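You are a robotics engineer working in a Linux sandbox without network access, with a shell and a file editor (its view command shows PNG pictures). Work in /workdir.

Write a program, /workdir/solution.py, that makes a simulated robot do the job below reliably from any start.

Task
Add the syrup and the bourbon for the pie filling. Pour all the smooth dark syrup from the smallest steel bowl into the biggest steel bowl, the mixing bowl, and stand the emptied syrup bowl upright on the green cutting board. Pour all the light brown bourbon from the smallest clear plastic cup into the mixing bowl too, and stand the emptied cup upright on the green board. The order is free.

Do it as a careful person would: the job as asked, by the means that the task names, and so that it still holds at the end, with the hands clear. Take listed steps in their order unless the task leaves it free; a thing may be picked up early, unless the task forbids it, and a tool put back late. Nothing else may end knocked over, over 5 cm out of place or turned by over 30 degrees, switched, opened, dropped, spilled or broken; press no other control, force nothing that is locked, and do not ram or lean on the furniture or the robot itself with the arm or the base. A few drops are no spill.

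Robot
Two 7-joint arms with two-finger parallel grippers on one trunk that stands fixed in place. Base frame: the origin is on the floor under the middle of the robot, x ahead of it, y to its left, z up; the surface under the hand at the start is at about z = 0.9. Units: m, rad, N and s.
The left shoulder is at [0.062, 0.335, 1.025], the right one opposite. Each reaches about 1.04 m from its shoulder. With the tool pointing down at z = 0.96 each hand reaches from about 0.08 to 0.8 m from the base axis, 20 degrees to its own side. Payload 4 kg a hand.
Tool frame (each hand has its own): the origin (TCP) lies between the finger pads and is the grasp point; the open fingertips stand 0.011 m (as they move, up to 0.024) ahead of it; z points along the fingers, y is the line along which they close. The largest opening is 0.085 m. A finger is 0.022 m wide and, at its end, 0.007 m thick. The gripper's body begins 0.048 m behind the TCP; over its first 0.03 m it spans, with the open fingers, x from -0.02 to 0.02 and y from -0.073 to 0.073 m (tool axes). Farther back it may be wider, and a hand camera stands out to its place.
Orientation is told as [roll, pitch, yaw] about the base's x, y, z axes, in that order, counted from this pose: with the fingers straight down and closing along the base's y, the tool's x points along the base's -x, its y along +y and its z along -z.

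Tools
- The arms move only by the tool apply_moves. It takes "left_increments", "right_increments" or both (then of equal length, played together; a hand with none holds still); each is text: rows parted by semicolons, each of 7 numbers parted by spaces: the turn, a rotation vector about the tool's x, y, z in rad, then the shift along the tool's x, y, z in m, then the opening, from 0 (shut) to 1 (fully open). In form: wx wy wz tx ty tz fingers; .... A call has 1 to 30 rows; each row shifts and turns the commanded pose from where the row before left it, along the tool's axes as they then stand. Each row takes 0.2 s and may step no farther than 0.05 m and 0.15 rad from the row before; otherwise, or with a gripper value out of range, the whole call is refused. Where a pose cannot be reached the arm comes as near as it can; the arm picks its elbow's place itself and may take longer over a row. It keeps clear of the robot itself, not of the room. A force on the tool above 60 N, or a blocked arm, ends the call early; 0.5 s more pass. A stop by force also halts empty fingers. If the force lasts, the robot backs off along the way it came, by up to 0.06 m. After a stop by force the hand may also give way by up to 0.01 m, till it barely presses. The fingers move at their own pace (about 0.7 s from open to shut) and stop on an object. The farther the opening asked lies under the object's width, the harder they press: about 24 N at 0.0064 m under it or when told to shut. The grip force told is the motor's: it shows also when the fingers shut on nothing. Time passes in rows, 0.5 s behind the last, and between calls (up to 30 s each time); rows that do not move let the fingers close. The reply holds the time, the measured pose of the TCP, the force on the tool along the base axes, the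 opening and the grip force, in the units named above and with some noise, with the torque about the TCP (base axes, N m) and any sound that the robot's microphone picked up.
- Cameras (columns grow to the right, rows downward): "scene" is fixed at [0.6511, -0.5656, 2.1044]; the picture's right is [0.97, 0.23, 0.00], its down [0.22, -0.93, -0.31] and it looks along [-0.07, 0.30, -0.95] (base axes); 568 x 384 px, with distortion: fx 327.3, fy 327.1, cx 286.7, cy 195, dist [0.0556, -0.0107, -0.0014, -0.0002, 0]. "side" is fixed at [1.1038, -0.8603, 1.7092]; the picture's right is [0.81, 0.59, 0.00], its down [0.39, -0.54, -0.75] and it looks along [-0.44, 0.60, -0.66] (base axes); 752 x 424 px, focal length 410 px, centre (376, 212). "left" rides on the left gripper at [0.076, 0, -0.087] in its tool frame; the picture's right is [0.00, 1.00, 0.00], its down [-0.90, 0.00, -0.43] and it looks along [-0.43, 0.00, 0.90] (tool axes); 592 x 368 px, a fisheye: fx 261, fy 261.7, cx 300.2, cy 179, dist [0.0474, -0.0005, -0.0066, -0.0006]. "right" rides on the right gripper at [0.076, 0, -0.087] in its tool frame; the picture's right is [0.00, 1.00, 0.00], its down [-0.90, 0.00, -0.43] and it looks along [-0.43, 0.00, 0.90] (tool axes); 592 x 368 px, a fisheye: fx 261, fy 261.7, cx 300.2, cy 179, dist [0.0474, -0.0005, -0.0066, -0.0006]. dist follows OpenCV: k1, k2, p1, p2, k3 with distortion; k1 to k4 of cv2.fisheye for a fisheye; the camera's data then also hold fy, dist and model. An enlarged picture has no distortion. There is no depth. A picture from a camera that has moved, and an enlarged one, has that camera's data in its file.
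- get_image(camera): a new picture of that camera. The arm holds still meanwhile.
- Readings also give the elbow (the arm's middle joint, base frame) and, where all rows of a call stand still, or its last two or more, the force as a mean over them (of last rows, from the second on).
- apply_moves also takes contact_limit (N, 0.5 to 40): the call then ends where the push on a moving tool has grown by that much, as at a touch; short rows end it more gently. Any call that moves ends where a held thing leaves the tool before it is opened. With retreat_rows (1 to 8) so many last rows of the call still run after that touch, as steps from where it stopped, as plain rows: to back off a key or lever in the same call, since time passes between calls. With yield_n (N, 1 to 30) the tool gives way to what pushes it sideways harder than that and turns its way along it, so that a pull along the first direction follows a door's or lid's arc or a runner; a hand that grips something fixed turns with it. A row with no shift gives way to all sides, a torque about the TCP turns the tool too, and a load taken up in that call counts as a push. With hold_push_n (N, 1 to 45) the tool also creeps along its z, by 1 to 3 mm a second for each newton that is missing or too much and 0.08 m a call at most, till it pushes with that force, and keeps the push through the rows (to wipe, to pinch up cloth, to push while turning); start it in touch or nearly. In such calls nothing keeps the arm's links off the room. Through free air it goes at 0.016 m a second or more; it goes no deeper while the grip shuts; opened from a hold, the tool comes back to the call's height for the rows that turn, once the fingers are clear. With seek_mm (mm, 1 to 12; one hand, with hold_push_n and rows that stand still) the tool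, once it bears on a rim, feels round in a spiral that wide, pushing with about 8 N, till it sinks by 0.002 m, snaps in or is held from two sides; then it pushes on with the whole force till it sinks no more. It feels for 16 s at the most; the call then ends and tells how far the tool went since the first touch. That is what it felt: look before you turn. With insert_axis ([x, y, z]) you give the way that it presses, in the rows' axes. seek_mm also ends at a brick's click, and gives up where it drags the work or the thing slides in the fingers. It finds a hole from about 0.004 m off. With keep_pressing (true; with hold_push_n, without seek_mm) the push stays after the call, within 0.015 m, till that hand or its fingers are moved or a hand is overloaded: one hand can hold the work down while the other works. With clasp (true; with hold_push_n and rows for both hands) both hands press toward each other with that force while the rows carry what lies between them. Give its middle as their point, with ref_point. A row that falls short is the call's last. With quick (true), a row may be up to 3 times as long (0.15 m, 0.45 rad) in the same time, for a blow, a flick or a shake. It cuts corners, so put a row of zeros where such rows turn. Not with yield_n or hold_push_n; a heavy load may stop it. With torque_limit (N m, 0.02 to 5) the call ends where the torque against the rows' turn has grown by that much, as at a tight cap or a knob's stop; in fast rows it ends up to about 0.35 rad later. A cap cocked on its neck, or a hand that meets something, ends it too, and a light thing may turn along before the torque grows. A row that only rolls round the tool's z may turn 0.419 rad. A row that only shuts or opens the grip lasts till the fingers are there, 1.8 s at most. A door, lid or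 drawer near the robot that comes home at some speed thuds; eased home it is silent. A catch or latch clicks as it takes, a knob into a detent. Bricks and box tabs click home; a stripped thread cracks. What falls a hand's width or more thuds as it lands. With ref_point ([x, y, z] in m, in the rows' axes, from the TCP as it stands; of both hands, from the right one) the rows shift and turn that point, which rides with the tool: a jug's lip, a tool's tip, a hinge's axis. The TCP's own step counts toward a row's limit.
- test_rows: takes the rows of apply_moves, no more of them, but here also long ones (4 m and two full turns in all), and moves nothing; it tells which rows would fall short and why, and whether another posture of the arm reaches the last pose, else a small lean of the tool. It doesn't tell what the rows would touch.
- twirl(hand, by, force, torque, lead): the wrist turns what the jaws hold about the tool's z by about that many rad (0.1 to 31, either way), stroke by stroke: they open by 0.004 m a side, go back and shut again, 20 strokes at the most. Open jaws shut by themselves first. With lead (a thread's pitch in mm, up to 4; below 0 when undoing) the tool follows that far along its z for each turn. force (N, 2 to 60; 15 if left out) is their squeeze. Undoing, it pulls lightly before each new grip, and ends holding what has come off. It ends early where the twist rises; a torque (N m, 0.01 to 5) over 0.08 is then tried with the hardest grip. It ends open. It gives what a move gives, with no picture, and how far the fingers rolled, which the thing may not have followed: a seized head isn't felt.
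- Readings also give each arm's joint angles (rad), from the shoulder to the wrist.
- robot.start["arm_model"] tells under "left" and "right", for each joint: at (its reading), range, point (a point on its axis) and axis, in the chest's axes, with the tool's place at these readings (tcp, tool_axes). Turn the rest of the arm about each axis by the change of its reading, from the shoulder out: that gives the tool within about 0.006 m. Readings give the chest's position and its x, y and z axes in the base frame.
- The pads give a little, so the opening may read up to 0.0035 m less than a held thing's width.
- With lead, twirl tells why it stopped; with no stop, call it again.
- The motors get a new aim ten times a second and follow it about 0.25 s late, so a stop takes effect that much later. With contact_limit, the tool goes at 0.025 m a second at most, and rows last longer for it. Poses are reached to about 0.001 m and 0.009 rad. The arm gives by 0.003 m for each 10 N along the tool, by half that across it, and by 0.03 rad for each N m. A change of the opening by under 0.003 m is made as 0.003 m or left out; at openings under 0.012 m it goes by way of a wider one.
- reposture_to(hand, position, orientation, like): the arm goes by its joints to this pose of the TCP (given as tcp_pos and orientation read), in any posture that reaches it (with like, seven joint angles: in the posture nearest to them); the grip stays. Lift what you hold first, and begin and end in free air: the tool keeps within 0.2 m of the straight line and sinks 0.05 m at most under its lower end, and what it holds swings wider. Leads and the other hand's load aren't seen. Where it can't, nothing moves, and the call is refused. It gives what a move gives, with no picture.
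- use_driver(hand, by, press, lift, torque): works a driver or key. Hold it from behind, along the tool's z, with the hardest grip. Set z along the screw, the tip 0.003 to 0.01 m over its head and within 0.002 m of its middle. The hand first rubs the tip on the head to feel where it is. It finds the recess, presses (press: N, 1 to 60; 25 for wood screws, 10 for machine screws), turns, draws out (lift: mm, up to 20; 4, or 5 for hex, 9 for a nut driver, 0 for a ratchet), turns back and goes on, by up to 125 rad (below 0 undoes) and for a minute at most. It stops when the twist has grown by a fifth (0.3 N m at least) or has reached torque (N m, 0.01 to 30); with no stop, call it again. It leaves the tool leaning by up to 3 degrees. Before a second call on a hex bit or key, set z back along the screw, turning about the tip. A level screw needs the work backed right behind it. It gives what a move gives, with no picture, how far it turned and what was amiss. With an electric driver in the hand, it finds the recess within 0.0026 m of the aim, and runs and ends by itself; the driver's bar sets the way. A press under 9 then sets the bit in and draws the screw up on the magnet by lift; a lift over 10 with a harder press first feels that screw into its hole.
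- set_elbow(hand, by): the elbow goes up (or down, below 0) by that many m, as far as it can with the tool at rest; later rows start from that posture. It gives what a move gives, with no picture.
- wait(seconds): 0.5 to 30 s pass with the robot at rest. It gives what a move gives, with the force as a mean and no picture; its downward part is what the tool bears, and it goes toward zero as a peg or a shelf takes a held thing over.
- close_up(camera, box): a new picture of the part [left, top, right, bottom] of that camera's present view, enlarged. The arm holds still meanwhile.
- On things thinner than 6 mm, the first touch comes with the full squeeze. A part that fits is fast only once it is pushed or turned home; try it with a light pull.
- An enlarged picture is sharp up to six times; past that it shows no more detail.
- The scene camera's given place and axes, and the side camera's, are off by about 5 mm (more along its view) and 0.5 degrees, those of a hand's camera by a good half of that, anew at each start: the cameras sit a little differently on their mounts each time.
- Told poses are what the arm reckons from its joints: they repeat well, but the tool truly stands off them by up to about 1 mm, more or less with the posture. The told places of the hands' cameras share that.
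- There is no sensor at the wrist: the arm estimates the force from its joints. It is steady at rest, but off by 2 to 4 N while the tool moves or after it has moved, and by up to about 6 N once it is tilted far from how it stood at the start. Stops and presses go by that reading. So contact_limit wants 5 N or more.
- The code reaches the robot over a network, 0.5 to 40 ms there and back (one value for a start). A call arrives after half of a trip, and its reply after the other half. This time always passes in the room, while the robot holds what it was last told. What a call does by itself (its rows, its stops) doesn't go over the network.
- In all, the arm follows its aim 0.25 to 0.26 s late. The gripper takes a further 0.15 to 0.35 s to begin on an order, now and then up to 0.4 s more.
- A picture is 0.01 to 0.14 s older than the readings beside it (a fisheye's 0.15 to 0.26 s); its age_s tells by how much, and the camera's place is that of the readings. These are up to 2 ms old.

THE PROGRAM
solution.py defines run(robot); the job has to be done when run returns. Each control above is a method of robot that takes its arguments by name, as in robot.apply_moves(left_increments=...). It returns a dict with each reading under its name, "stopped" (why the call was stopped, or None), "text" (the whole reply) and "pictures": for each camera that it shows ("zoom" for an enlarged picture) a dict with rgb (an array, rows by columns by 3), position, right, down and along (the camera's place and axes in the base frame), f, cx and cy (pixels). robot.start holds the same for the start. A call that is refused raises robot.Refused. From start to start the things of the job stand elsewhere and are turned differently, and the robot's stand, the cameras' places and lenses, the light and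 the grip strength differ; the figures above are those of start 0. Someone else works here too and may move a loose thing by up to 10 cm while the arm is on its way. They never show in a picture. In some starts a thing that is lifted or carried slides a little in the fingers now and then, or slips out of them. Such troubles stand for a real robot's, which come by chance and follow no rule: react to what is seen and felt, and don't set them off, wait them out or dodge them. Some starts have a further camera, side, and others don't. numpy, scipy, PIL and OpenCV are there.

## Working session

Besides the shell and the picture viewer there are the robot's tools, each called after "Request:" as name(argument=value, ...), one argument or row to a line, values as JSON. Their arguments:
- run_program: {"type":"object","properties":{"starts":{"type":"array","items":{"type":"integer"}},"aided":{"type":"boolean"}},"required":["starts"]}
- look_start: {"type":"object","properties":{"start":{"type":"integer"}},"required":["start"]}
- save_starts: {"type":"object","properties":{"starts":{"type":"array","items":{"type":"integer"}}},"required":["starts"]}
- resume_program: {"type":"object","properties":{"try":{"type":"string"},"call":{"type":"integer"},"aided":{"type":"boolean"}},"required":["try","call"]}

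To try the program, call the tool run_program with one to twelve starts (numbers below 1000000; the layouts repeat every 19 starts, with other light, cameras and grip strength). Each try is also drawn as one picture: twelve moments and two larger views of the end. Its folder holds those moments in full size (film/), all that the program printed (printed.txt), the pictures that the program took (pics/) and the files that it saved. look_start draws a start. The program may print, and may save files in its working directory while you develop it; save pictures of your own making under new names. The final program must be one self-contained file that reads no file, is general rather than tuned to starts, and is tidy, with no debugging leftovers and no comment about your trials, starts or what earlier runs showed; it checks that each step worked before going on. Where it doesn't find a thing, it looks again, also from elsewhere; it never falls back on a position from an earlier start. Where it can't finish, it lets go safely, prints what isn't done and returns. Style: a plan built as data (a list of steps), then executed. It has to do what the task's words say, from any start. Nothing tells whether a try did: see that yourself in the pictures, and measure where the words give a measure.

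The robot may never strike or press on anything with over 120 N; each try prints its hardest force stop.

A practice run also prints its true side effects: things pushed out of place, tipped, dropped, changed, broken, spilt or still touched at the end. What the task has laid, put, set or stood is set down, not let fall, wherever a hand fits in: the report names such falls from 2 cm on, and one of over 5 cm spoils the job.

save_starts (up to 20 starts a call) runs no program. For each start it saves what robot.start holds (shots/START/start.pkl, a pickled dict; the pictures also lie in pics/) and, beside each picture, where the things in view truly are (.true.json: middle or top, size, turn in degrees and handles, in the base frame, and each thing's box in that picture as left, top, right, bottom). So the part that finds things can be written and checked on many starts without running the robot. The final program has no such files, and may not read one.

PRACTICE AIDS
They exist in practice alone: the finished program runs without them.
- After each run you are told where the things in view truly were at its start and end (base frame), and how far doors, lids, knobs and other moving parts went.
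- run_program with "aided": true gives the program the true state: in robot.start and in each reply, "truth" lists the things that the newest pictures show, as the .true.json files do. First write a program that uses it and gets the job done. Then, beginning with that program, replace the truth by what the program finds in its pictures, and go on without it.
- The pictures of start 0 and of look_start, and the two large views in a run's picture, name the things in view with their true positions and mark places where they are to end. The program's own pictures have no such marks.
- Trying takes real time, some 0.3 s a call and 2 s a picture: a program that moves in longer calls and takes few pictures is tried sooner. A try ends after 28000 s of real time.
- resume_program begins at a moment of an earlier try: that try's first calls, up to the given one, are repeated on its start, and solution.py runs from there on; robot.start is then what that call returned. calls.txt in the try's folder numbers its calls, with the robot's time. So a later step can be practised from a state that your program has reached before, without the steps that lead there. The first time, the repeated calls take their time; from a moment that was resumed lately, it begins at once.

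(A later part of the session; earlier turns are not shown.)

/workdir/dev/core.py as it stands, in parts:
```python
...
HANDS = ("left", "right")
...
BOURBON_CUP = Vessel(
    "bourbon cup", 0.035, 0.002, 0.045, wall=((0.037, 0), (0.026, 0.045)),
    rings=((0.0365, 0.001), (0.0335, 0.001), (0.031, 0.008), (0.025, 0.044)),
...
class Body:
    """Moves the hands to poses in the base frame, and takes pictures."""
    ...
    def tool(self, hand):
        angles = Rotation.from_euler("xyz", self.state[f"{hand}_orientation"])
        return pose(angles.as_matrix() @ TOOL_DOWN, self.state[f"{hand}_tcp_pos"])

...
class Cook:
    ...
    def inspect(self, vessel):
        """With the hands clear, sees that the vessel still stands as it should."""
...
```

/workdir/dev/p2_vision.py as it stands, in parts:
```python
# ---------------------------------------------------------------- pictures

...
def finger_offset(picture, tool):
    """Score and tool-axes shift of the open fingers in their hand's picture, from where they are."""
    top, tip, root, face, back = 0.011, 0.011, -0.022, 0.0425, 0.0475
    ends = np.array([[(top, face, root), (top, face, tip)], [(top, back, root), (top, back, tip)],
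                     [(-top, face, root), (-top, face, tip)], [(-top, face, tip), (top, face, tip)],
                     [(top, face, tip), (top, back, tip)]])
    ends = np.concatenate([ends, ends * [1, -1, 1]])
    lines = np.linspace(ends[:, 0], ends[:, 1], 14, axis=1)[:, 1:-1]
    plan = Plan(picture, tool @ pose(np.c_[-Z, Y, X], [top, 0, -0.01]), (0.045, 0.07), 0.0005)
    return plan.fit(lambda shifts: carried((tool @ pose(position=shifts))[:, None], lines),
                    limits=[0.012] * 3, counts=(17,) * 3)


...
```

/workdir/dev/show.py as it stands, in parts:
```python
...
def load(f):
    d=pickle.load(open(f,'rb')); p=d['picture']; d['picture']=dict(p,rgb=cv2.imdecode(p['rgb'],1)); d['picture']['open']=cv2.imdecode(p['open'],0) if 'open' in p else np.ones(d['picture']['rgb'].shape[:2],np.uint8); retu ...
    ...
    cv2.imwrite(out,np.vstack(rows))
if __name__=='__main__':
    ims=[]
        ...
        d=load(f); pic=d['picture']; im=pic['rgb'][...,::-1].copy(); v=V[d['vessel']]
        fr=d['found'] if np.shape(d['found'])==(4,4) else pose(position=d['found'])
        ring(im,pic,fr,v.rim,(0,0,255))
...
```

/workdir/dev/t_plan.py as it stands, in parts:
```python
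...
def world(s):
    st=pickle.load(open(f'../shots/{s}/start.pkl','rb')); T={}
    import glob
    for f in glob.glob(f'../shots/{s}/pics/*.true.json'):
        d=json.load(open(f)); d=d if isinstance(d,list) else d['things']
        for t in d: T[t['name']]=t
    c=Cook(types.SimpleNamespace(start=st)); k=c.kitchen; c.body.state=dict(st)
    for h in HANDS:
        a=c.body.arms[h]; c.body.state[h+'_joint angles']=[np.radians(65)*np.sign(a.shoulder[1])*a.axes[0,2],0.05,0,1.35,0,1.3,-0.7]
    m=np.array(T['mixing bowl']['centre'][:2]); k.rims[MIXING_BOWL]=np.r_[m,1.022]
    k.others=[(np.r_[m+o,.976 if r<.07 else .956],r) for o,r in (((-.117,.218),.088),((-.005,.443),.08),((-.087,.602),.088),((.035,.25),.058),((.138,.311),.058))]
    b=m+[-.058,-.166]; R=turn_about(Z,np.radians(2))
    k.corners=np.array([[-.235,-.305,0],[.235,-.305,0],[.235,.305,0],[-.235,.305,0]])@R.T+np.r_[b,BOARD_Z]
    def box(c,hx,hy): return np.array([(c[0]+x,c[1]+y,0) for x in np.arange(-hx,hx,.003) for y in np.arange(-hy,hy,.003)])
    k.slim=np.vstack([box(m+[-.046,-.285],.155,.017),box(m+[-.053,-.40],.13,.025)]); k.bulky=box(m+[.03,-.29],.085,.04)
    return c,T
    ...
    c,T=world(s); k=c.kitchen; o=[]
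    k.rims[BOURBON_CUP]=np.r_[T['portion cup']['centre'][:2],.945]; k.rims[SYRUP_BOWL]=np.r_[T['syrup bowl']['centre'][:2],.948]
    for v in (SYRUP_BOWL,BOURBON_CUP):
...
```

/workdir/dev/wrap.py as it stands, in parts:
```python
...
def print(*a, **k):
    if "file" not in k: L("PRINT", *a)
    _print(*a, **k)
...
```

View /workdir/dev/v.png

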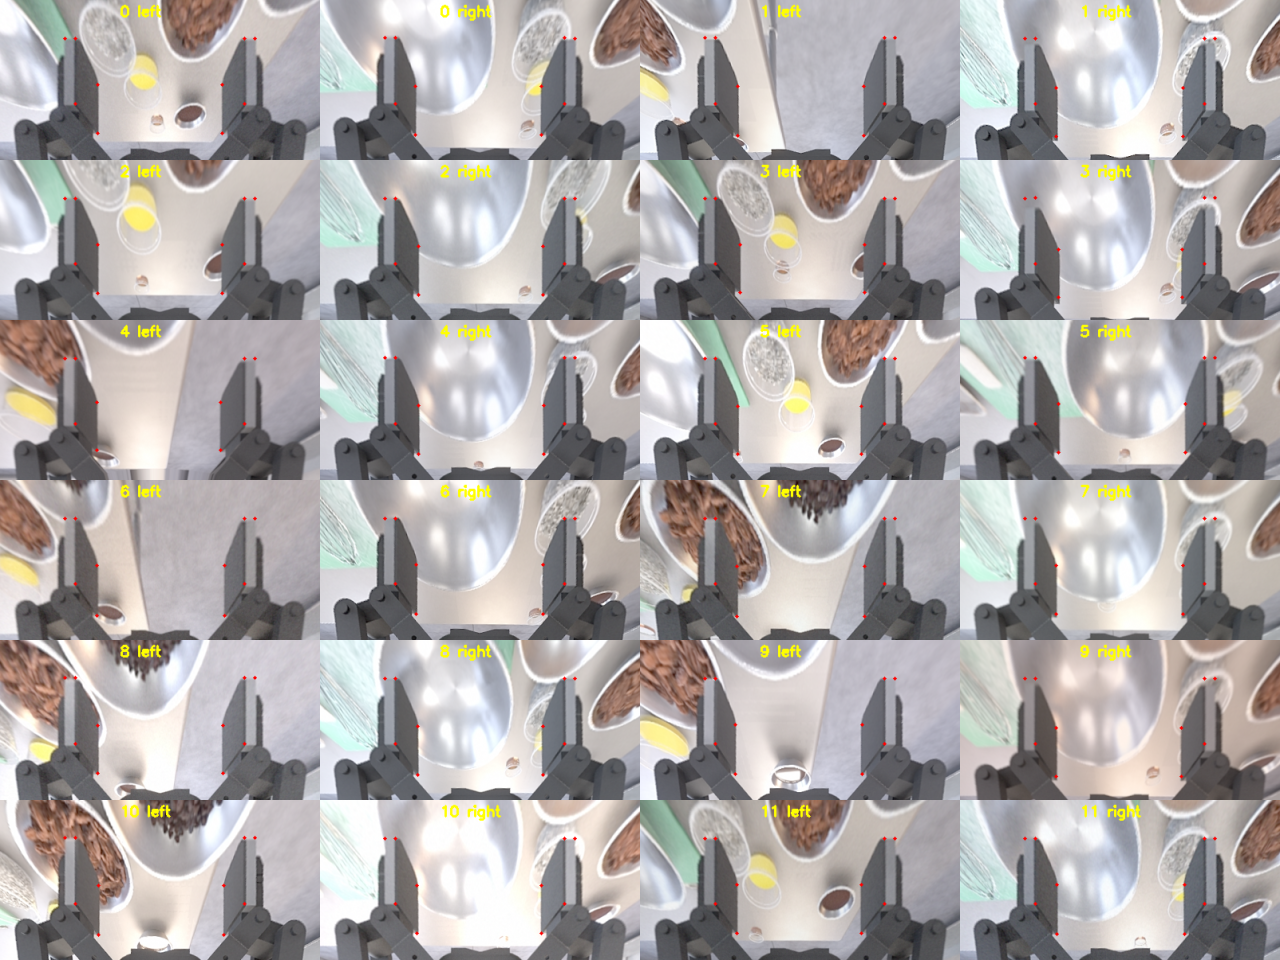

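```bash
cd /workdir/dev && cat > t_fing2.py <<'E'
from t_plan import *
from show import load,V
import glob,inspect
src=inspect.getsource(core.finger_offset)
ST={s:pickle.load(open(f'../shots/{s}/start.pkl','rb')) for s in range(19)}
B={s:Body(types.SimpleNamespace(start=st)) for s,st in ST.items()}
M=[]
for r in sorted(glob.glob('../runs/0[01][6708]_start*')):
    s=int(r.split('start')[1]); fs=sorted(glob.glob(r+'/d_*.pkl'))
    if s>18 or '/016' in r or '/017' in r or '/008' in r: continue
    for i,f in enumerate(fs):
        if 'measure' not in f: continue
        d=pickle.load(open(f,'rb'))
        if d['camera'] not in HANDS or d['vessel']=='mixing bowl' or not d['true'] or d['true']['centre'][0]<0.6: continue
        nxt=[g for g in fs[i:i+5] if 'held' in g]
        if not nxt: continue
        h=pickle.load(open(nxt[0],'rb'))
        if h['tool'] is None or h['vessel']!=d['vessel']: continue
        dist=np.linalg.norm(d['picture']['position']-d['found'])
        if 0.15<dist<0.26: M.append((s,d['camera'],d['vessel'],h['tool'][:3,:3],d['picture']['position'],d['found'],np.array(d['true']['centre']),dist))
print(len(M))
def test(**k):
    t=src
    for a,b in k.get('subs',[]): assert a in t,a; t=t.replace(a,b)
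    exec(t,core.__dict__); E={}
    for s in ST:
        for h in HANDS:
            p=dict(ST[s]['pictures'][h]); p['open']=np.ones(p['rgb'].shape[:2],np.uint8); E[s,h]=core.finger_offset(p,B[s].tool(h))
    e=np.array([v[1] for v in E.values()]); print(k,'\n score %.2f min %.2f'%(np.mean([v[0] for v in E.values()]),min(v[0] for v in E.values())),'mean',(e.mean(0)*1e3).round(1),'sd',(e.std(0)*1e3).round(1))
    for name in ('syrup bowl','bourbon cup'):
        o=[]
        for s,h,v,R,eye,found,true,dist in M:
            if v!=name: continue
            ray=found-eye; eye2=eye-R@E[s,h][1]; f2=eye2+ray*(found[2]-eye2[2])/ray[2]
            f=R[:2,2]/np.linalg.norm(R[:2,2]); A=np.array([f,[-f[1],f[0]]])
            o.append(np.r_[A@(found-true)[:2],A@(f2-true)[:2]]*1e3)
        o=np.array(o); print('  ',name,len(o),'mean',o.mean(0).round(1),'sd',o.std(0).round(1),'max',np.abs(o).max(0).round(1))
if __name__=='__main__':
    test()
    P="0.011, 0.011, -0.022, 0.0425, 0.0475"
    test(subs=[(P,"0.011, 0.011, -0.022, 0.0442, 0.0495")])
    test(subs=[(P,"0.011, 0.010, -0.022, 0.0435, 0.0487"),("counts=(17,) * 3","counts=(25,17,25)")])
    test(subs=[(P,"0.011, 0.010, -0.022, 0.0435, 0.0495"),("0.0005)","0.0006)")])
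E
python3 t_fing2.py
```

```text
64
{} 
 score 0.62 min 0.55 mean [ 2.6  0.1 -4.3] sd [2.8 2.  3.9]
   syrup bowl 44 mean [-0.4  0.7 -2.2 -1. ] sd [3.1 3.1 3.4 3. ] max [6.7 6.  9.4 7.6]
   bourbon cup 20 mean [ 0.1  1.3 -0.7  1. ] sd [3.  1.6 2.4 1.5] max [5.7 4.2 5.1 3.8]
{'subs': [('0.011, 0.011, -0.022, 0.0425, 0.0475', '0.011, 0.011, -0.022, 0.0442, 0.0495')]} 
 score 0.60 min 0.53 mean [-0.1  0.1 -0.6] sd [2.9 2.1 4.1]
   syrup bowl 44 mean [-0.4  0.7 -1.   0.1] sd [3.1 3.1 3.2 2.8] max [6.7 6.  7.9 5.6]
   bourbon cup 20 mean [0.1 1.3 0.6 0.9] sd [3.  1.6 2.4 1.4] max [5.7 4.2 4.9 3.8]
{'subs': [('0.011, 0.011, -0.022, 0.0425, 0.0475', '0.011, 0.010, -0.022, 0.0435, 0.0487'), ('counts=(17,) * 3', 'counts=(25,17,25)')]} 
 score 0.61 min 0.54 mean [ 1.   0.1 -1.2] sd [2.8 2.1 4. ]
   syrup bowl 44 mean [-0.4  0.7 -1.8 -0. ] sd [3.1 3.1 3.2 2.8] max [6.7 6.  8.7 5.7]
   bourbon cup 20 mean [ 0.1  1.3 -0.2  0.9] sd [3.  1.6 2.4 1.4] max [5.7 4.2 4.8 3.8]
{'subs': [('0.011, 0.011, -0.022, 0.0425, 0.0475', '0.011, 0.010, -0.022, 0.0435, 0.0495'), ('0.0005)', '0.0006)')]} 
 score 0.64 min 0.59 mean [ 0.3  0.  -0.2] sd [2.8 2.1 3.9]
   syrup bowl 44 mean [-0.4  0.7 -1.6  0.3] sd [3.1 3.1 3.2 2.7] max [6.7 6.  8.3 6.1]
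   bourbon cup 20 mean [0.1 1.3 0.1 0.9] sd [3.  1.6 2.4 1.5] max [5.7 4.2 4.5 3.8]
```

```bash
cd /workdir/dev && cat > /tmp/a.py <<'E'
from t_fing2 import *
exec(src.replace("0.011, 0.011, -0.022, 0.0425, 0.0475","0.011, 0.010, -0.022, 0.0435, 0.0495").replace("0.0005)","0.0006)"),core.__dict__)
for s,h,v,R,eye,found,true,dist in sorted(M,key=lambda m:(m[0],m[1])):
    if s not in (0,3,5,7,13,14,15,16): continue
    p=dict(ST[s]['pictures'][h]); p['open']=np.ones(p['rgb'].shape[:2],np.uint8); e=core.finger_offset(p,B[s].tool(h))[1]
    t=np.r_[true[:2],found[2]]; ray=(found-eye)/np.linalg.norm(found-eye); perp=lambda w:(R.T@(w-ray*(w@ray))*1e3).round(1)
    print(s,h,v[:5],'d %.2f'%dist,'aim err (tool, perp)',perp(found-t),'finger',perp(R@e))
E
PYTHONPATH=. python3 /tmp/a.py; python3 - <<'E'
import json,pickle
print(json.load(open('/workdir/shots/3/pics/000_left.json')))
import glob
print(sorted(glob.glob('/workdir/runs/018_start3/pics/*'))[:12])
E
```

```text
{'position': [0.2742, 0.134, 1.3571], 'right': [-0.0012, 1.0, -0.0003], 'down': [0.9028, 0.0013, 0.4299], 'along': [0.4299, 0.0002, -0.9028], 'f': 261.0, 'cx': 300.2, 'cy': 179.0, 'fy': 261.7, 'dist': [0.0474, -0.0005, -0.0066, -0.0006], 'model': 'fisheye', 'age_s': 0.226}
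['/workdir/runs/018_start3/pics/000_left.json', '/workdir/runs/018_start3/pics/000_left.png', '/workdir/runs/018_start3/pics/000_right.json', '/workdir/runs/018_start3/pics/000_right.png', '/workdir/runs/018_start3/pics/000_scene.json', '/workdir/runs/018_start3/pics/000_scene.png', '/workdir/runs/018_start3/pics/000_side.json', '/workdir/runs/018_start3/pics/000_side.png', '/workdir/runs/018_start3/pics/001_scene.json', '/workdir/runs/018_start3/pics/001_scene.png', '/workdir/runs/018_start3/pics/002_zoom.json', '/workdir/runs/018_start3/pics/002_zoom.png']Traceback (most recent call last):
  File "/tmp/a.py", line 1, in <module>
    from t_fing2 import *
  File "/workdir/dev/t_fing2.py", line 1, in <module>
    from t_plan import *
  File "/workdir/dev/t_plan.py", line 2, in <module>
    from core import *
  File "/workdir/dev/core.py", line 15, in <module>
    import cv2
ModuleNotFoundError: No module named 'cv2'
```

```bash
cd /workdir/dev && cp /tmp/a.py t_fing3.py && python3 t_fing3.py; python3 - <<'E'
import cv2,numpy as np
for s in (3,13):
  a=cv2.imread(f'/workdir/shots/{s}/pics/000_left.png').astype(int); b=cv2.imread(f'/workdir/runs/018_start{s}/pics/000_left.png').astype(int); print(np.abs(a-b).mean())
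E
```

```text
64
0 left syrup d 0.22 aim err (tool, perp) [-2.3  0.9 -1.3] finger [-0.9  0.6 -0.6]
0 left syrup d 0.16 aim err (tool, perp) [1.7 2.3 0.1] finger [-1.1  0.8 -1.3]
0 left bourb d 0.18 aim err (tool, perp) [ 2.6 -2.1  1.1] finger [-0.8 -0.2 -0.3]
3 left syrup d 0.22 aim err (tool, perp) [-2.  -3.2 -1.9] finger [ 1.4 -6.8 -1.5]
3 left syrup d 0.16 aim err (tool, perp) [ 2.3 -3.9 -0.4] finger [ 1.6 -6.7 -2.5]
3 left syrup d 0.22 aim err (tool, perp) [-1.8 -3.3 -1.9] finger [ 1.4 -6.8 -1.6]
3 left syrup d 0.15 aim err (tool, perp) [ 0.7 -3.9 -1.7] finger [ 1.6 -6.7 -2.6]
3 right bourb d 0.18 aim err (tool, perp) [ 4.7 -1.7  2.2] finger [ 6.  -1.   2.8]
3 right bourb d 0.18 aim err (tool, perp) [ 5.1 -0.3  2.4] finger [ 6.  -1.   2.8]
5 left syrup d 0.22 aim err (tool, perp) [-2.8  1.  -1. ] finger [3.  0.3 1.5]
5 left syrup d 0.16 aim err (tool, perp) [-0.4 -3.2 -2.1] finger [ 1.9 -0.7  1.1]
5 right bourb d 0.18 aim err (tool, perp) [-4.4 -3.5 -1.8] finger [-2.7 -4.1 -1.1]
7 left syrup d 0.22 aim err (tool, perp) [-4.4  2.  -1.4] finger [-0.5  1.4  0.2]
7 right bourb d 0.18 aim err (tool, perp) [-2.9  0.2 -1.3] finger [-1.7  0.7 -0.8]
13 left syrup d 0.22 aim err (tool, perp) [0.7 4.9 1.7] finger [3.6 3.6 2.7]
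13 left syrup d 0.16 aim err (tool, perp) [2.6 2.  3.1] finger [2.9 3.1 3.8]
13 left syrup d 0.22 aim err (tool, perp) [1.9 4.  2.2] finger [3.6 3.6 2.8]
13 left syrup d 0.15 aim err (tool, perp) [0.6 1.2 1.3] finger [2.5 2.8 4. ]
13 right bourb d 0.18 aim err (tool, perp) [ 2.8 -0.8  1.2] finger [-0.  -0.3 -0. ]
14 left syrup d 0.22 aim err (tool, perp) [0.1 3.3 1. ] finger [1.4 1.7 1.1]
14 left syrup d 0.15 aim err (tool, perp) [-1.6  3.2  0.4] finger [1.8 2.  2.6]
14 left bourb d 0.18 aim err (tool, perp) [-1.3  0.4 -0.6] finger [1.5 0.5 0.6]
14 right syrup d 0.23 aim err (tool, perp) [3.7 2.9 0.8] finger [0.7 0.8 0.1]
14 right syrup d 0.15 aim err (tool, perp) [4.  1.7 2.7] finger [ 0.2  1.  -0.3]
15 left syrup d 0.22 aim err (tool, perp) [-5.2  2.  -1.8] finger [ 1.2 -0.6  0.4]
15 left syrup d 0.16 aim err (tool, perp) [-1.5  0.7 -0.7] finger [ 0.8 -1.   0. ]
15 left syrup d 0.22 aim err (tool, perp) [-3.6  2.9 -0.7] finger [ 1.3 -0.6  0.4]
15 left syrup d 0.15 aim err (tool, perp) [-2.3  1.3 -1.1] finger [ 0.7 -1.1 -0.1]
15 right bourb d 0.18 aim err (tool, perp) [-2.5 -1.  -1. ] finger [-3.5  0.5 -1.5]
16 left syrup d 0.22 aim err (tool, perp) [-0.7 -4.8  1.1] finger [ 1.3 -3.4  1.6]
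16 right bourb d 0.18 aim err (tool, perp) [-0.7 -1.4 -0.3] finger [-1.2 -0.5 -0.5]
0.008481137387387387
6.732275754014885e-05
```

Request:
save_starts(
  starts=[19,20,21,23,25,27,29,30,31,32,34,36],
)

```text
shots/19: start.pkl, pics/000_scene.true.json, pics/000_right.true.json, pics/000_left.true.json, pics/000_side.true.json
shots/20: start.pkl, pics/000_scene.true.json, pics/000_right.true.json, pics/000_left.true.json, pics/000_side.true.json
shots/21: start.pkl, pics/000_scene.true.json, pics/000_right.true.json, pics/000_left.true.json, pics/000_side.true.json
shots/23: start.pkl, pics/000_scene.true.json, pics/000_right.true.json, pics/000_left.true.json, pics/000_side.true.json
shots/25: start.pkl, pics/000_scene.true.json, pics/000_right.true.json, pics/000_left.true.json, pics/000_side.true.json
shots/27: start.pkl, pics/000_scene.true.json, pics/000_right.true.json, pics/000_left.true.json, pics/000_side.true.json
shots/29: start.pkl, pics/000_scene.true.json, pics/000_right.true.json, pics/000_left.true.json, pics/000_side.true.json
shots/30: start.pkl, pics/000_scene.true.json, pics/000_right.true.json, pics/000_left.true.json, pics/000_side.true.json
shots/31: start.pkl, pics/000_scene.true.json, pics/000_right.true.json, pics/000_left.true.json, pics/000_side.true.json
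shots/32: start.pkl, pics/000_scene.true.json, pics/000_right.true.json, pics/000_left.true.json, pics/000_side.true.json
shots/34: start.pkl, pics/000_scene.true.json, pics/000_right.true.json, pics/000_left.true.json, pics/000_side.true.json
shots/36: start.pkl, pics/000_scene.true.json, pics/000_right.true.json, pics/000_left.true.json, pics/000_side.true.json
```

```bash
cd /workdir/dev && sed -i 's/for s in range(19)}/for s in [*range(19),19,20,21,23,25,27,29,30,31,32,34,36]}/; s/0\[01\]\[6708\]_start/0[01][67089]_start/; s/if s>18 or /if /' t_fing2.py && python3 - <<'E'
s=open('t_fing2.py').read(); s=s[:s.index("if __name__")]+'''if __name__=='__main__':
    P="0.011, 0.011, -0.022, 0.0425, 0.0475"
    test(subs=[(P,"0.011, 0.010, -0.022, 0.0435, 0.0495"),("0.0005)","0.0006)")])
    test(subs=[(P,"0.011, 0.011, -0.022, 0.0435, 0.0495"),("0.0005)","0.0006)")])
'''
open('t_fing2.py','w').write(s)
E
python3 t_fing2.py; sed -i 's/if s not in (0,3,5,7,13,14,15,16)/if s<19/' t_fing3.py; python3 t_fing3.py | grep bourb; ls ../shots/*/pics/000_side.png | wc -l
```

```text
100
{'subs': [('0.011, 0.011, -0.022, 0.0425, 0.0475', '0.011, 0.010, -0.022, 0.0435, 0.0495'), ('0.0005)', '0.0006)')]} 
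 score 0.65 min 0.55 mean [ 0.3  0.3 -0.2] sd [2.9 2.1 3.6]
   syrup bowl 68 mean [-1.3 -0.  -1.8  0.2] sd [3.3 3.3 2.9 2.7] max [7.7 7.3 8.3 6.1]
   bourbon cup 32 mean [0.2 1.  0.3 0.7] sd [3.3 2.2 2.2 1.7] max [6.9 5.6 4.5 4.5]
{'subs': [('0.011, 0.011, -0.022, 0.0425, 0.0475', '0.011, 0.011, -0.022, 0.0435, 0.0495'), ('0.0005)', '0.0006)')]} 
 score 0.65 min 0.55 mean [ 0.3  0.3 -1.2] sd [2.9 2.1 3.7]
   syrup bowl 68 mean [-1.3 -0.  -1.5 -0.2] sd [3.3 3.3 2.9 2.7] max [7.7 7.3 8.1 5.5]
   bourbon cup 32 mean [0.2 1.  0.6 0.7] sd [3.3 2.2 2.3 1.7] max [6.9 5.6 4.7 4.5]
19 left bourb d 0.17 aim err (tool, perp) [-1.8  0.6 -0.7] finger [-0.5 -2.4 -0.2]
20 right bourb d 0.18 aim err (tool, perp) [ 4.3 -1.8  1.9] finger [ 4.2 -0.8  1.9]
21 left bourb d 0.18 aim err (tool, perp) [ 1.1 -2.8  0.5] finger [-0.6  1.7 -0.3]
23 right bourb d 0.18 aim err (tool, perp) [ 2.1 -5.6  1. ] finger [-0.2 -2.8 -0.1]
25 left bourb d 0.18 aim err (tool, perp) [-3.6  5.  -1.6] finger [-1.   3.8 -0.5]
27 right bourb d 0.18 aim err (tool, perp) [-2.   1.6 -0.9] finger [-0.3  1.8 -0.1]
29 right bourb d 0.18 aim err (tool, perp) [ 3.8 -0.   1.5] finger [ 3.3 -0.3  1.3]
30 right bourb d 0.18 aim err (tool, perp) [-4.7  2.2 -2. ] finger [-4.7 -0.7 -2. ]
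31 right bourb d 0.18 aim err (tool, perp) [ 2.3 -0.   0.9] finger [0.7 0.7 0.3]
32 right bourb d 0.18 aim err (tool, perp) [3.1 0.9 1.3] finger [-0.1  1.7 -0. ]
34 right bourb d 0.18 aim err (tool, perp) [-1.8 -3.4 -0.7] finger [-1.5 -2.5 -0.6]
36 right bourb d 0.18 aim err (tool, perp) [ 1.8 -2.1  0.8] finger [-0.1 -1.9 -0. ]
31
```

```bash
cd /workdir/dev; wc -l p*.py wrap.py build.sh; cat build.sh; cat p1_geometry.py
```

```text
  182 p1_geometry.py
  239 p2_vision.py
  273 p3_planning.py
  271 p4_body.py
  341 p5_job.py
   14 prof.py
   93 wrap.py
    4 build.sh
 1417 total
#!/bin/bash
cd /workdir/dev; cat p1_geometry.py p2_vision.py p3_planning.py p4_body.py p5_job.py > core.py
if [ "$1" = final ]; then cp core.py ../solution.py; else cat core.py wrap.py > ../solution.py; fi
python3 -c "import ast;ast.parse(open('../solution.py').read())"
"""Pour the syrup and the bourbon into the mixing bowl and stand both vessels on the green board.

Vessels are found by their round rims: first with a fixed camera, then closely with the camera of
the hand that takes them. Grip, pouring direction and standing place are chosen by following each
choice with a model of the arm and weighing reach, joint room and clearance.

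A vessel's frame has its origin in the middle of its rim and z along its axis, out of its mouth.
"""
from collections import Counter, defaultdict
from contextlib import suppress
from dataclasses import dataclass
from itertools import product
from typing import Callable

import cv2
import numpy as np
from scipy.ndimage import maximum_filter
from scipy.spatial.transform import Rotation

TABLE_Z = 0.9
BOARD_Z = TABLE_Z + 0.014
HANDS = ("left", "right")
X, Y, Z = np.eye(3)


class Trouble(Exception):
    """A step did not work."""


class Awkward(Trouble):
    """A step can't be done with the vessel as it is held."""


# ---------------------------------------------------------------- poses (4 x 4, stacked freely)

def pose(rotation=np.eye(3), position=np.zeros(3)):
    shape = np.broadcast_shapes(np.shape(rotation)[:-2], np.shape(position)[:-1])
    out = np.zeros(shape + (4, 4))
    out[..., :3, :3], out[..., :3, 3], out[..., 3, 3] = rotation, position, 1
    return out


def turn(vector):
    vector = np.array(vector, float)
    return Rotation.from_rotvec(vector.reshape(-1, 3)).as_matrix().reshape(vector.shape + (3,))


def turn_about(axis, angle):
    return turn(np.multiply.outer(angle, axis))


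def turn_vector(rotation):
    flat = Rotation.from_matrix(np.array(rotation).reshape(-1, 3, 3))
    return flat.as_rotvec().reshape(rotation.shape[:-1])


def shifted(poses, offset):
    return pose(position=offset) @ poses


def backed(tool, distance):
    return tool @ pose(position=-distance * Z)


def carried(poses, points):
    """Points given in the poses' own axes, in the base frame."""
    return points @ np.swapaxes(poses[..., :3, :3], -1, -2) + poses[..., None, :3, 3]


def blend(start, end, shares):
    """Poses at these shares of the straight way from start to end, along a new third-last axis."""
    start, end, shares = start[..., None, :, :], end[..., None, :, :], np.asarray(shares)[:, None]
    swing = turn_vector(np.swapaxes(start[..., :3, :3], -1, -2) @ end[..., :3, :3])
    return pose(start[..., :3, :3] @ turn(swing * shares),
                start[..., :3, 3] * (1 - shares) + end[..., :3, 3] * shares)


def eased(count):
    return (1 - np.cos(np.linspace(0, np.pi, count + 1)[1:])) / 2


def through(*stops, steps=6):
    """Evenly spaced poses along straight legs between stops."""
    stops = np.broadcast_arrays(*stops)
    shares = np.linspace(0, 1, steps + 1)[1:]
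    return np.concatenate([blend(a, b, shares) for a, b in zip(stops, stops[1:])], axis=-3)


def gap_between(a, b):
    """Distance and angle between two poses."""
    step = np.linalg.inv(a) @ b
    return np.linalg.norm(step[:3, 3]), np.linalg.norm(turn_vector(step[:3, :3]))


def apart(a, b):
    """The distance between points as seen from above."""
    return np.linalg.norm(a[..., :2] - b[..., :2], axis=-1)


def lean_of(frame):
    return np.arccos(np.clip(frame[2, 2], -1, 1))


def circle(radius, z, count):
    angles = np.arange(count) * 2 * np.pi / count
    return np.c_[radius * np.cos(angles), radius * np.sin(angles), np.full(count, z)]


def tool_facing(forward, camera_side, position):
    return pose(np.c_[camera_side, np.cross(forward, camera_side), forward], position)


def tool_dipping(dip, position):
    """The tool pointing along x and down by dip, closing level, its camera on top."""
    return tool_facing([np.cos(dip), 0, -np.sin(dip)], [np.sin(dip), 0, np.cos(dip)], position)


# ---------------------------------------------------------------- the things of the job

@dataclass(frozen=True, eq=False)
class Grip:
    tool: np.ndarray        # the tool's pose in the vessel's frame
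    lips: tuple             # bearings round the rim where the stream misses the fingers
    cost: float


def rim_pinch(slant, cost):
    """One finger inside a bowl's wall, above the liquid, and one outside, slanted along the rim."""
    flare, radius, deepest, fingertip = np.radians(20), 0.0615, 0.021, 0.024
    side, slant = np.sign(slant), np.radians(abs(slant))
    depth = deepest - 0.011 * np.sin(slant)
    down_wall, along_rim = np.array([np.sin(flare), 0, -np.cos(flare)]), side * Y
    forward = np.cos(slant) * down_wall + np.sin(slant) * along_rim
    camera_side = np.cos(slant) * along_rim - np.sin(slant) * down_wall
    position = -radius * X + forward * (depth / np.cos(slant) - fingertip)
    lips = tuple(-side * np.radians([0, 15, 30, 45]))
    return Grip(tool_facing(forward, camera_side, position), lips, cost)


def side_clasp(dip, cost):
    """Both fingers outside a cup, just under its rim, where it is stiffest."""
    lips = tuple(np.radians([-45, -25, 0, 25, 45]))
    return Grip(tool_dipping(np.radians(dip), -0.011 * Z), lips, cost)


@dataclass(frozen=True, eq=False)
class Vessel:
    name: str
    rim: float              # radius of the middle of the rolled rim
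    bead: float             # half the rolled rim's width
    height: float           # of the rim over the foot
    wall: tuple = ()        # radius and depth under the rim, down to the foot
    rings: tuple = ()       # radius and depth of the circles that show from above
    grips: tuple = ()
    opening: float = 1.0    # of the fingers on the way in and out
    squeeze: float = 0.0    # the opening asked to hold it; thin plastic cracks in a full squeeze
    held_width: tuple = ()  # the least and the most that the fingers read on it

    @property
    def radius(self):
        return self.rim + self.bead

    @property
    def outline(self):
        return np.vstack([circle(radius, -depth, 10) for radius, depth in self.wall])


MIXING_BOWL = Vessel("mixing bowl", 0.143, 0.004, 0.108)
SYRUP_BOWL = Vessel(
    "syrup bowl", 0.0645, 0.0035, 0.048, wall=((0.068, 0), (0.055, 0.025), (0.033, 0.048)),
    rings=((0.0675, 0.001), (0.0645, 0), (0.0615, 0.001)),
    grips=tuple(rim_pinch(side * slant, cost) for side in (-1, 1)
                for slant, cost in ((40, 0), (28, 1), (52, 2))),
    opening=0.35, squeeze=0.0, held_width=(0.002, 0.014))
BOURBON_CUP = Vessel(
    "bourbon cup", 0.035, 0.002, 0.045, wall=((0.037, 0), (0.026, 0.045)),
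    rings=((0.0365, 0.001), (0.0335, 0.001), (0.031, 0.008), (0.025, 0.044)),
    grips=tuple(side_clasp(dip, cost) for dip, cost in ((45, 0), (35, 0.3), (55, 0.3), (25, 1.5),
                                                        (65, 1), (17, 4))),
    opening=1.0, squeeze=0.74, held_width=(0.0642, 0.078))
```

```bash
cd /workdir/dev; cat p2_vision.py
```

```text
# ---------------------------------------------------------------- pictures

SEARCH_MIDDLE, SEARCH_HALF = np.array([0.65, -0.1]), (0.55, 0.75)
LEAST_SEEN = 0.55           # a rim of which less shows counts for less


def project(picture, points):
    offset = points - picture["position"]
    x, y, z = (offset @ picture[axis] for axis in ("right", "down", "along"))
    k = picture.get("dist")
    if picture.get("model") == "fisheye":
        off_axis = np.hypot(x, y) + 1e-9
        angle = np.arctan2(off_axis, z)
        gain = angle * np.polyval([*k[::-1], 1], angle ** 2) / off_axis
        x, y = x * gain, y * gain
    else:
        z = np.maximum(z, 1e-3)
        x, y = x / z, y / z
        if k is not None:
            r2 = np.minimum(x * x + y * y, 2.0)
            gain = np.polyval([k[4], k[1], k[0], 1], r2)
            x, y = (x * gain + 2 * k[2] * x * y + k[3] * (r2 + 2 * x * x),
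                    y * gain + 2 * k[3] * x * y + k[2] * (r2 + 2 * y * y))
    fy = picture.get("fy", picture["f"])
    return np.stack([picture["f"] * x + picture["cx"], fy * y + picture["cy"]], axis=-1)


def open_view(picture, balls):
    """The pixels that none of these balls (x, y, z and radius) covers."""
    view = np.ones(picture["rgb"].shape[:2], np.uint8)
    for middle, radius in zip(balls[:, :3], balls[:, 3]):
        sight = middle - picture["position"]
        if sight @ picture["along"] > 1.5 * radius:
            facing = Rotation.align_vectors([sight], [Z])[0].as_matrix()
            outline = project(picture, carried(pose(facing, middle), circle(radius, 0, 16)))
            cv2.fillConvexPoly(view, outline.clip(-2e4, 2e4).astype(np.int32), 0)
    return view


class Plan:
    """A picture laid out on the xy plane of a frame: rows along its x, columns along its y."""

    def __init__(self, picture, frame, half, cell):
        self.frame, self.cell, self.eye = frame, cell, picture["position"]
        self.middle = np.ceil(np.broadcast_to(half, 2) / cell).astype(int)
        cells = np.moveaxis(np.indices(2 * self.middle + 1), 0, -1)
        self.points = self.point(cells)
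        pixels = (project(picture, self.points) - 0.5).astype(np.float32)
        rgb = picture["rgb"].astype(np.float32)
        stride = np.linalg.norm(np.diff(pixels, axis=0), axis=-1)
        if np.median(stride) > 1.3:
            rgb = cv2.GaussianBlur(rgb, (0, 0), min(0.4 * float(np.median(stride)), 4))
        self.rgb = cv2.remap(rgb, pixels, None, cv2.INTER_CUBIC, borderMode=cv2.BORDER_REPLICATE)
        self.rgb = self.rgb.clip(0, 255)
        self.seen = cv2.remap(picture["open"], pixels, None, cv2.INTER_NEAREST) > 0
        self._edges = None

    def point(self, cells):
        return ((cells - self.middle) * self.cell) @ self.frame[:3, :2].T + self.frame[:3, 3]

    def cells_behind(self, points):
        """Where points in space show in the plan."""
        inverse = np.linalg.inv(self.frame)
        eye, rays = inverse[:3] @ [*self.eye, 1], (points - self.eye) @ inverse[:3, :3].T
        return (eye[:2] - rays[..., :2] * eye[2] / rays[..., 2:]) / self.cell + self.middle

    @property
    def edges(self):
        """Each cell's edge direction as a doubled angle, nearly free of contrast and sign."""
        if self._edges is None:
            light = np.log(cv2.GaussianBlur(self.rgb, (0, 0), 0.8) + 25)
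            gx, gy = cv2.Sobel(light, -1, 0, 1) / 8, cv2.Sobel(light, -1, 1, 0) / 8
            weight = self.seen / ((gx * gx + gy * gy).mean(axis=2) + 0.02 ** 2)
            self._edges = ((gx * gx - gy * gy).mean(axis=2) * weight,
                           (2 * gx * gy).mean(axis=2) * weight)
        return self._edges

    def roundness(self, radius, band):
        """For each cell, how fully edges follow a circle round it, from 0 to 1."""
        size = int((radius + 3 * band) / self.cell) + 1
        x, y = np.mgrid[-size:size + 1, -size:size + 1] * self.cell
        ring = np.exp(-0.5 * ((np.hypot(x, y) - radius) / band) ** 2)
        ring, twice = ring / ring.sum(), 2 * np.arctan2(y, x)
        cos, sin, seen = (cv2.filter2D(part, -1, ring * wave, borderType=cv2.BORDER_CONSTANT)
                          for part, wave in zip((*self.edges, self.seen.astype(np.float32)),
                                                (np.cos(twice), np.sin(twice), 1)))
        return (cos + sin) / np.maximum(seen, LEAST_SEEN)

    def fit(self, curves_for, limits, counts):
        """Score and parameters, within limits of zero, of the curves in space that edges follow best."""
        layers = np.dstack([*self.edges, self.seen.astype(np.float32)])
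        steps = np.array(list(product(*(np.linspace(-1, 1, count) for count in counts)))) * limits
        best = np.zeros(len(limits))
        for reach, blur in ((1, 3.0), (0.35, 2.0), (0.12, 1.5)):
            trials = best + reach * steps
            cells = self.cells_behind(curves_for(trials)).astype(np.float32)
            row, column = np.moveaxis(cells.reshape(len(trials), -1, 2), -1, 0)
            samples = cv2.remap(cv2.GaussianBlur(layers, (0, 0), blur), column, row, cv2.INTER_LINEAR)
            cos, sin, seen = np.moveaxis(samples, -1, 0)
            along = np.gradient(cells, axis=-2).reshape(len(trials), -1, 2)
            twice = 2 * np.arctan2(along[..., 1], along[..., 0])
            score = -(cos * np.cos(twice) + sin * np.sin(twice)).mean(axis=1)
            score /= np.maximum(seen.mean(axis=1), LEAST_SEEN)
            index = np.argmax(score - 0.03 * ((trials / limits) ** 2).sum(axis=1))
            best = trials[index]
        return float(score[index]), best

    def rings(self, radius, least):
        """Score and middle of every circle of this radius, the best first."""
        score = self.roundness(radius, 1.5 * self.cell)
        peaks = np.argwhere((score == maximum_filter(score, 15)) & (score > least))
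        return sorted(((score[i, j], self.point(np.array([i, j]))) for i, j in peaks),
                      key=lambda ring: -ring[0])


def table_plan(picture, z):
    return Plan(picture, pose(position=[*SEARCH_MIDDLE, z]), SEARCH_HALF, 0.002)


def rim_near(picture, vessel, frame, span):
    """Score and frame of the vessel's rim, sought in the frame's plane within span of it."""
    cell = vessel.bead / 3
    plan = Plan(picture, frame, vessel.radius + 2 * vessel.bead + span, cell)
    score = plan.roundness(vessel.rim, 0.7 * vessel.bead)
    score[np.linalg.norm(plan.points - frame[:3, 3], axis=-1) > span] = 0
    i, j = np.unravel_index(score.argmax(), score.shape)
    if score[i, j] <= 0:
        return 0.0, frame
    top = np.maximum(score[i - 2:i + 3, j - 2:j + 3] - 0.85 * score[i, j], 0)
    nudge = (np.mgrid[-2:3, -2:3] * top).sum(axis=(1, 2)) / top.sum()
    return float(score[i, j]), pose(frame[:3, :3], plan.point(np.array([i, j]) + nudge))


def seat_in_fingers(picture, vessel, tool, held):
    """Score and tool-axes frame of a held vessel that may have slid or swung between the pads."""
    plan = Plan(picture, tool @ held, vessel.radius + 0.03, vessel.bead / 3)
    rings = np.array([circle(radius, -depth, 48) for radius, depth in vessel.rings])

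    def seats(slides):
        return pose(turn_about(Y, slides[..., 3]), slides[..., :3]) @ held

    score, slide = plan.fit(lambda slides: carried((tool @ seats(slides))[:, None], rings),
                            limits=[0.012, 0.003, 0.012, 0.28], counts=(9, 3, 9, 9))
    return score, seats(slide)


def finger_offset(picture, tool):
    """Score and tool-axes shift of the open fingers in their hand's picture, from where they are."""
    top, tip, root, face, back = 0.011, 0.011, -0.022, 0.0425, 0.0475
    ends = np.array([[(top, face, root), (top, face, tip)], [(top, back, root), (top, back, tip)],
                     [(-top, face, root), (-top, face, tip)], [(-top, face, tip), (top, face, tip)],
                     [(top, face, tip), (top, back, tip)]])
    ends = np.concatenate([ends, ends * [1, -1, 1]])
    lines = np.linspace(ends[:, 0], ends[:, 1], 14, axis=1)[:, 1:-1]
    plan = Plan(picture, tool @ pose(np.c_[-Z, Y, X], [top, 0, -0.01]), (0.045, 0.07), 0.0005)
    return plan.fit(lambda shifts: carried((tool @ pose(position=shifts))[:, None], lines),
                    limits=[0.012] * 3, counts=(17,) * 3)


def round_things(picture):
    """Middle and radius of the rims of middle-sized things: tall narrow tubs and low wide bowls."""
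    rings = []
    for height, radii in ((0.076, range(48, 68, 2)), (0.056, range(68, 96, 4))):
        plan = table_plan(picture, TABLE_Z + height)
        rings += [(score + 3 * radius, middle, radius) for radius in np.array(radii) / 1000
                  for score, middle in plan.rings(radius, 0.55)]
    things = []
    for _, middle, radius in sorted(rings, key=lambda ring: -ring[0]):
        if all(apart(middle, other) > 0.75 * (radius + size) for other, size in things):
            things.append((middle, max(radius, 0.058)))
    return things


def greenness(rgb):
    return (rgb[..., 1] - rgb[..., 0]) / (rgb[..., 1] + 20)


def disc(radius, cell):
    return cv2.getStructuringElement(cv2.MORPH_ELLIPSE, (2 * round(radius / cell) + 1,) * 2)


def opened(mask, radius, cell):
    """The mask without its parts that are narrower than a disc of this radius."""
    return cv2.morphologyEx(mask.astype(np.uint8), cv2.MORPH_OPEN, disc(radius, cell)) > 0


def board_corners(plan):
    """The corners of the rectangle round the large green patches, or None."""
    green = (greenness(cv2.GaussianBlur(plan.rgb, (0, 0), 1)) > 0.17) & plan.seen
    green = opened(green, 0.006, plan.cell)
    _, labels, stats, _ = cv2.connectedComponentsWithStats(green.astype(np.uint8))
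    areas = stats[1:, cv2.CC_STAT_AREA] * plan.cell ** 2
    if areas.sum() < 0.04:
        return None
    cells = np.argwhere(np.isin(labels, 1 + np.flatnonzero(areas > 0.1 * areas.max())))
    return plan.point(cv2.boxPoints(cv2.minAreaRect(cells.astype(np.float32))))


def inside(corners, points, margin=0.0):
    """Whether points lie over the rectangle, at least margin from its edges."""
    offset = points[..., :2] - corners[:, :2].mean(axis=0)
    sides = corners[[1, 3], :2] - corners[0, :2]
    lengths = np.linalg.norm(sides, axis=1)
    return (np.abs(offset @ sides.T) / lengths < lengths / 2 - margin).all(axis=-1)


def hidden_by(picture, plan, vessel, middle):
    """The cells of a plan that an upright vessel hides from the camera."""
    rays = plan.points - picture["position"]
    hidden = np.zeros(plan.seen.shape, bool)
    for z in np.linspace(middle[2] - vessel.height, middle[2], 5):
        crossing = picture["position"] + rays * (z - picture["position"][2]) / rays[..., 2:]
        hidden |= apart(crossing, middle) < vessel.radius + 0.008
    return hidden


def board_clutter(plan, board):
    """Those of a plan's board cells that something lies on."""
    light = np.log(plan.rgb[..., 1] + 10)
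    green = greenness(cv2.GaussianBlur(plan.rgb, (0, 0), 0.003 / plan.cell))
    plain = board & (green > 0.17)
    if not plain.any():
        return board
    grain = np.abs(cv2.GaussianBlur(light, (0, 0), 0.7) - cv2.GaussianBlur(light, (0, 0), 3)) * board
    grain = cv2.GaussianBlur(grain, (0, 0), 0.004 / plan.cell)
    worn = np.percentile(grain[board], 60)
    covered = ((light < np.median(light[plain]) - 0.7) | (green < np.median(green[plain]) - 0.34)
               | (grain > max(2.2 * worn, 0.02)))
    return opened(covered & board, 0.003, plan.cell)


def brown_share(picture, vessel, frame):
    """The share of the vessel's mouth in which a brown liquid shows."""
    plan = Plan(picture, frame, vessel.rim, vessel.rim / 30)
    mouth = np.linalg.norm(plan.points - frame[:3, 3], axis=-1) < vessel.rim - 2 * vessel.bead
    red, green, blue = np.moveaxis(plan.rgb, -1, 0)
    return float(np.mean((plan.seen & (red > 1.2 * green + 2) & (red > 1.2 * blue + 2))[mouth]))
```

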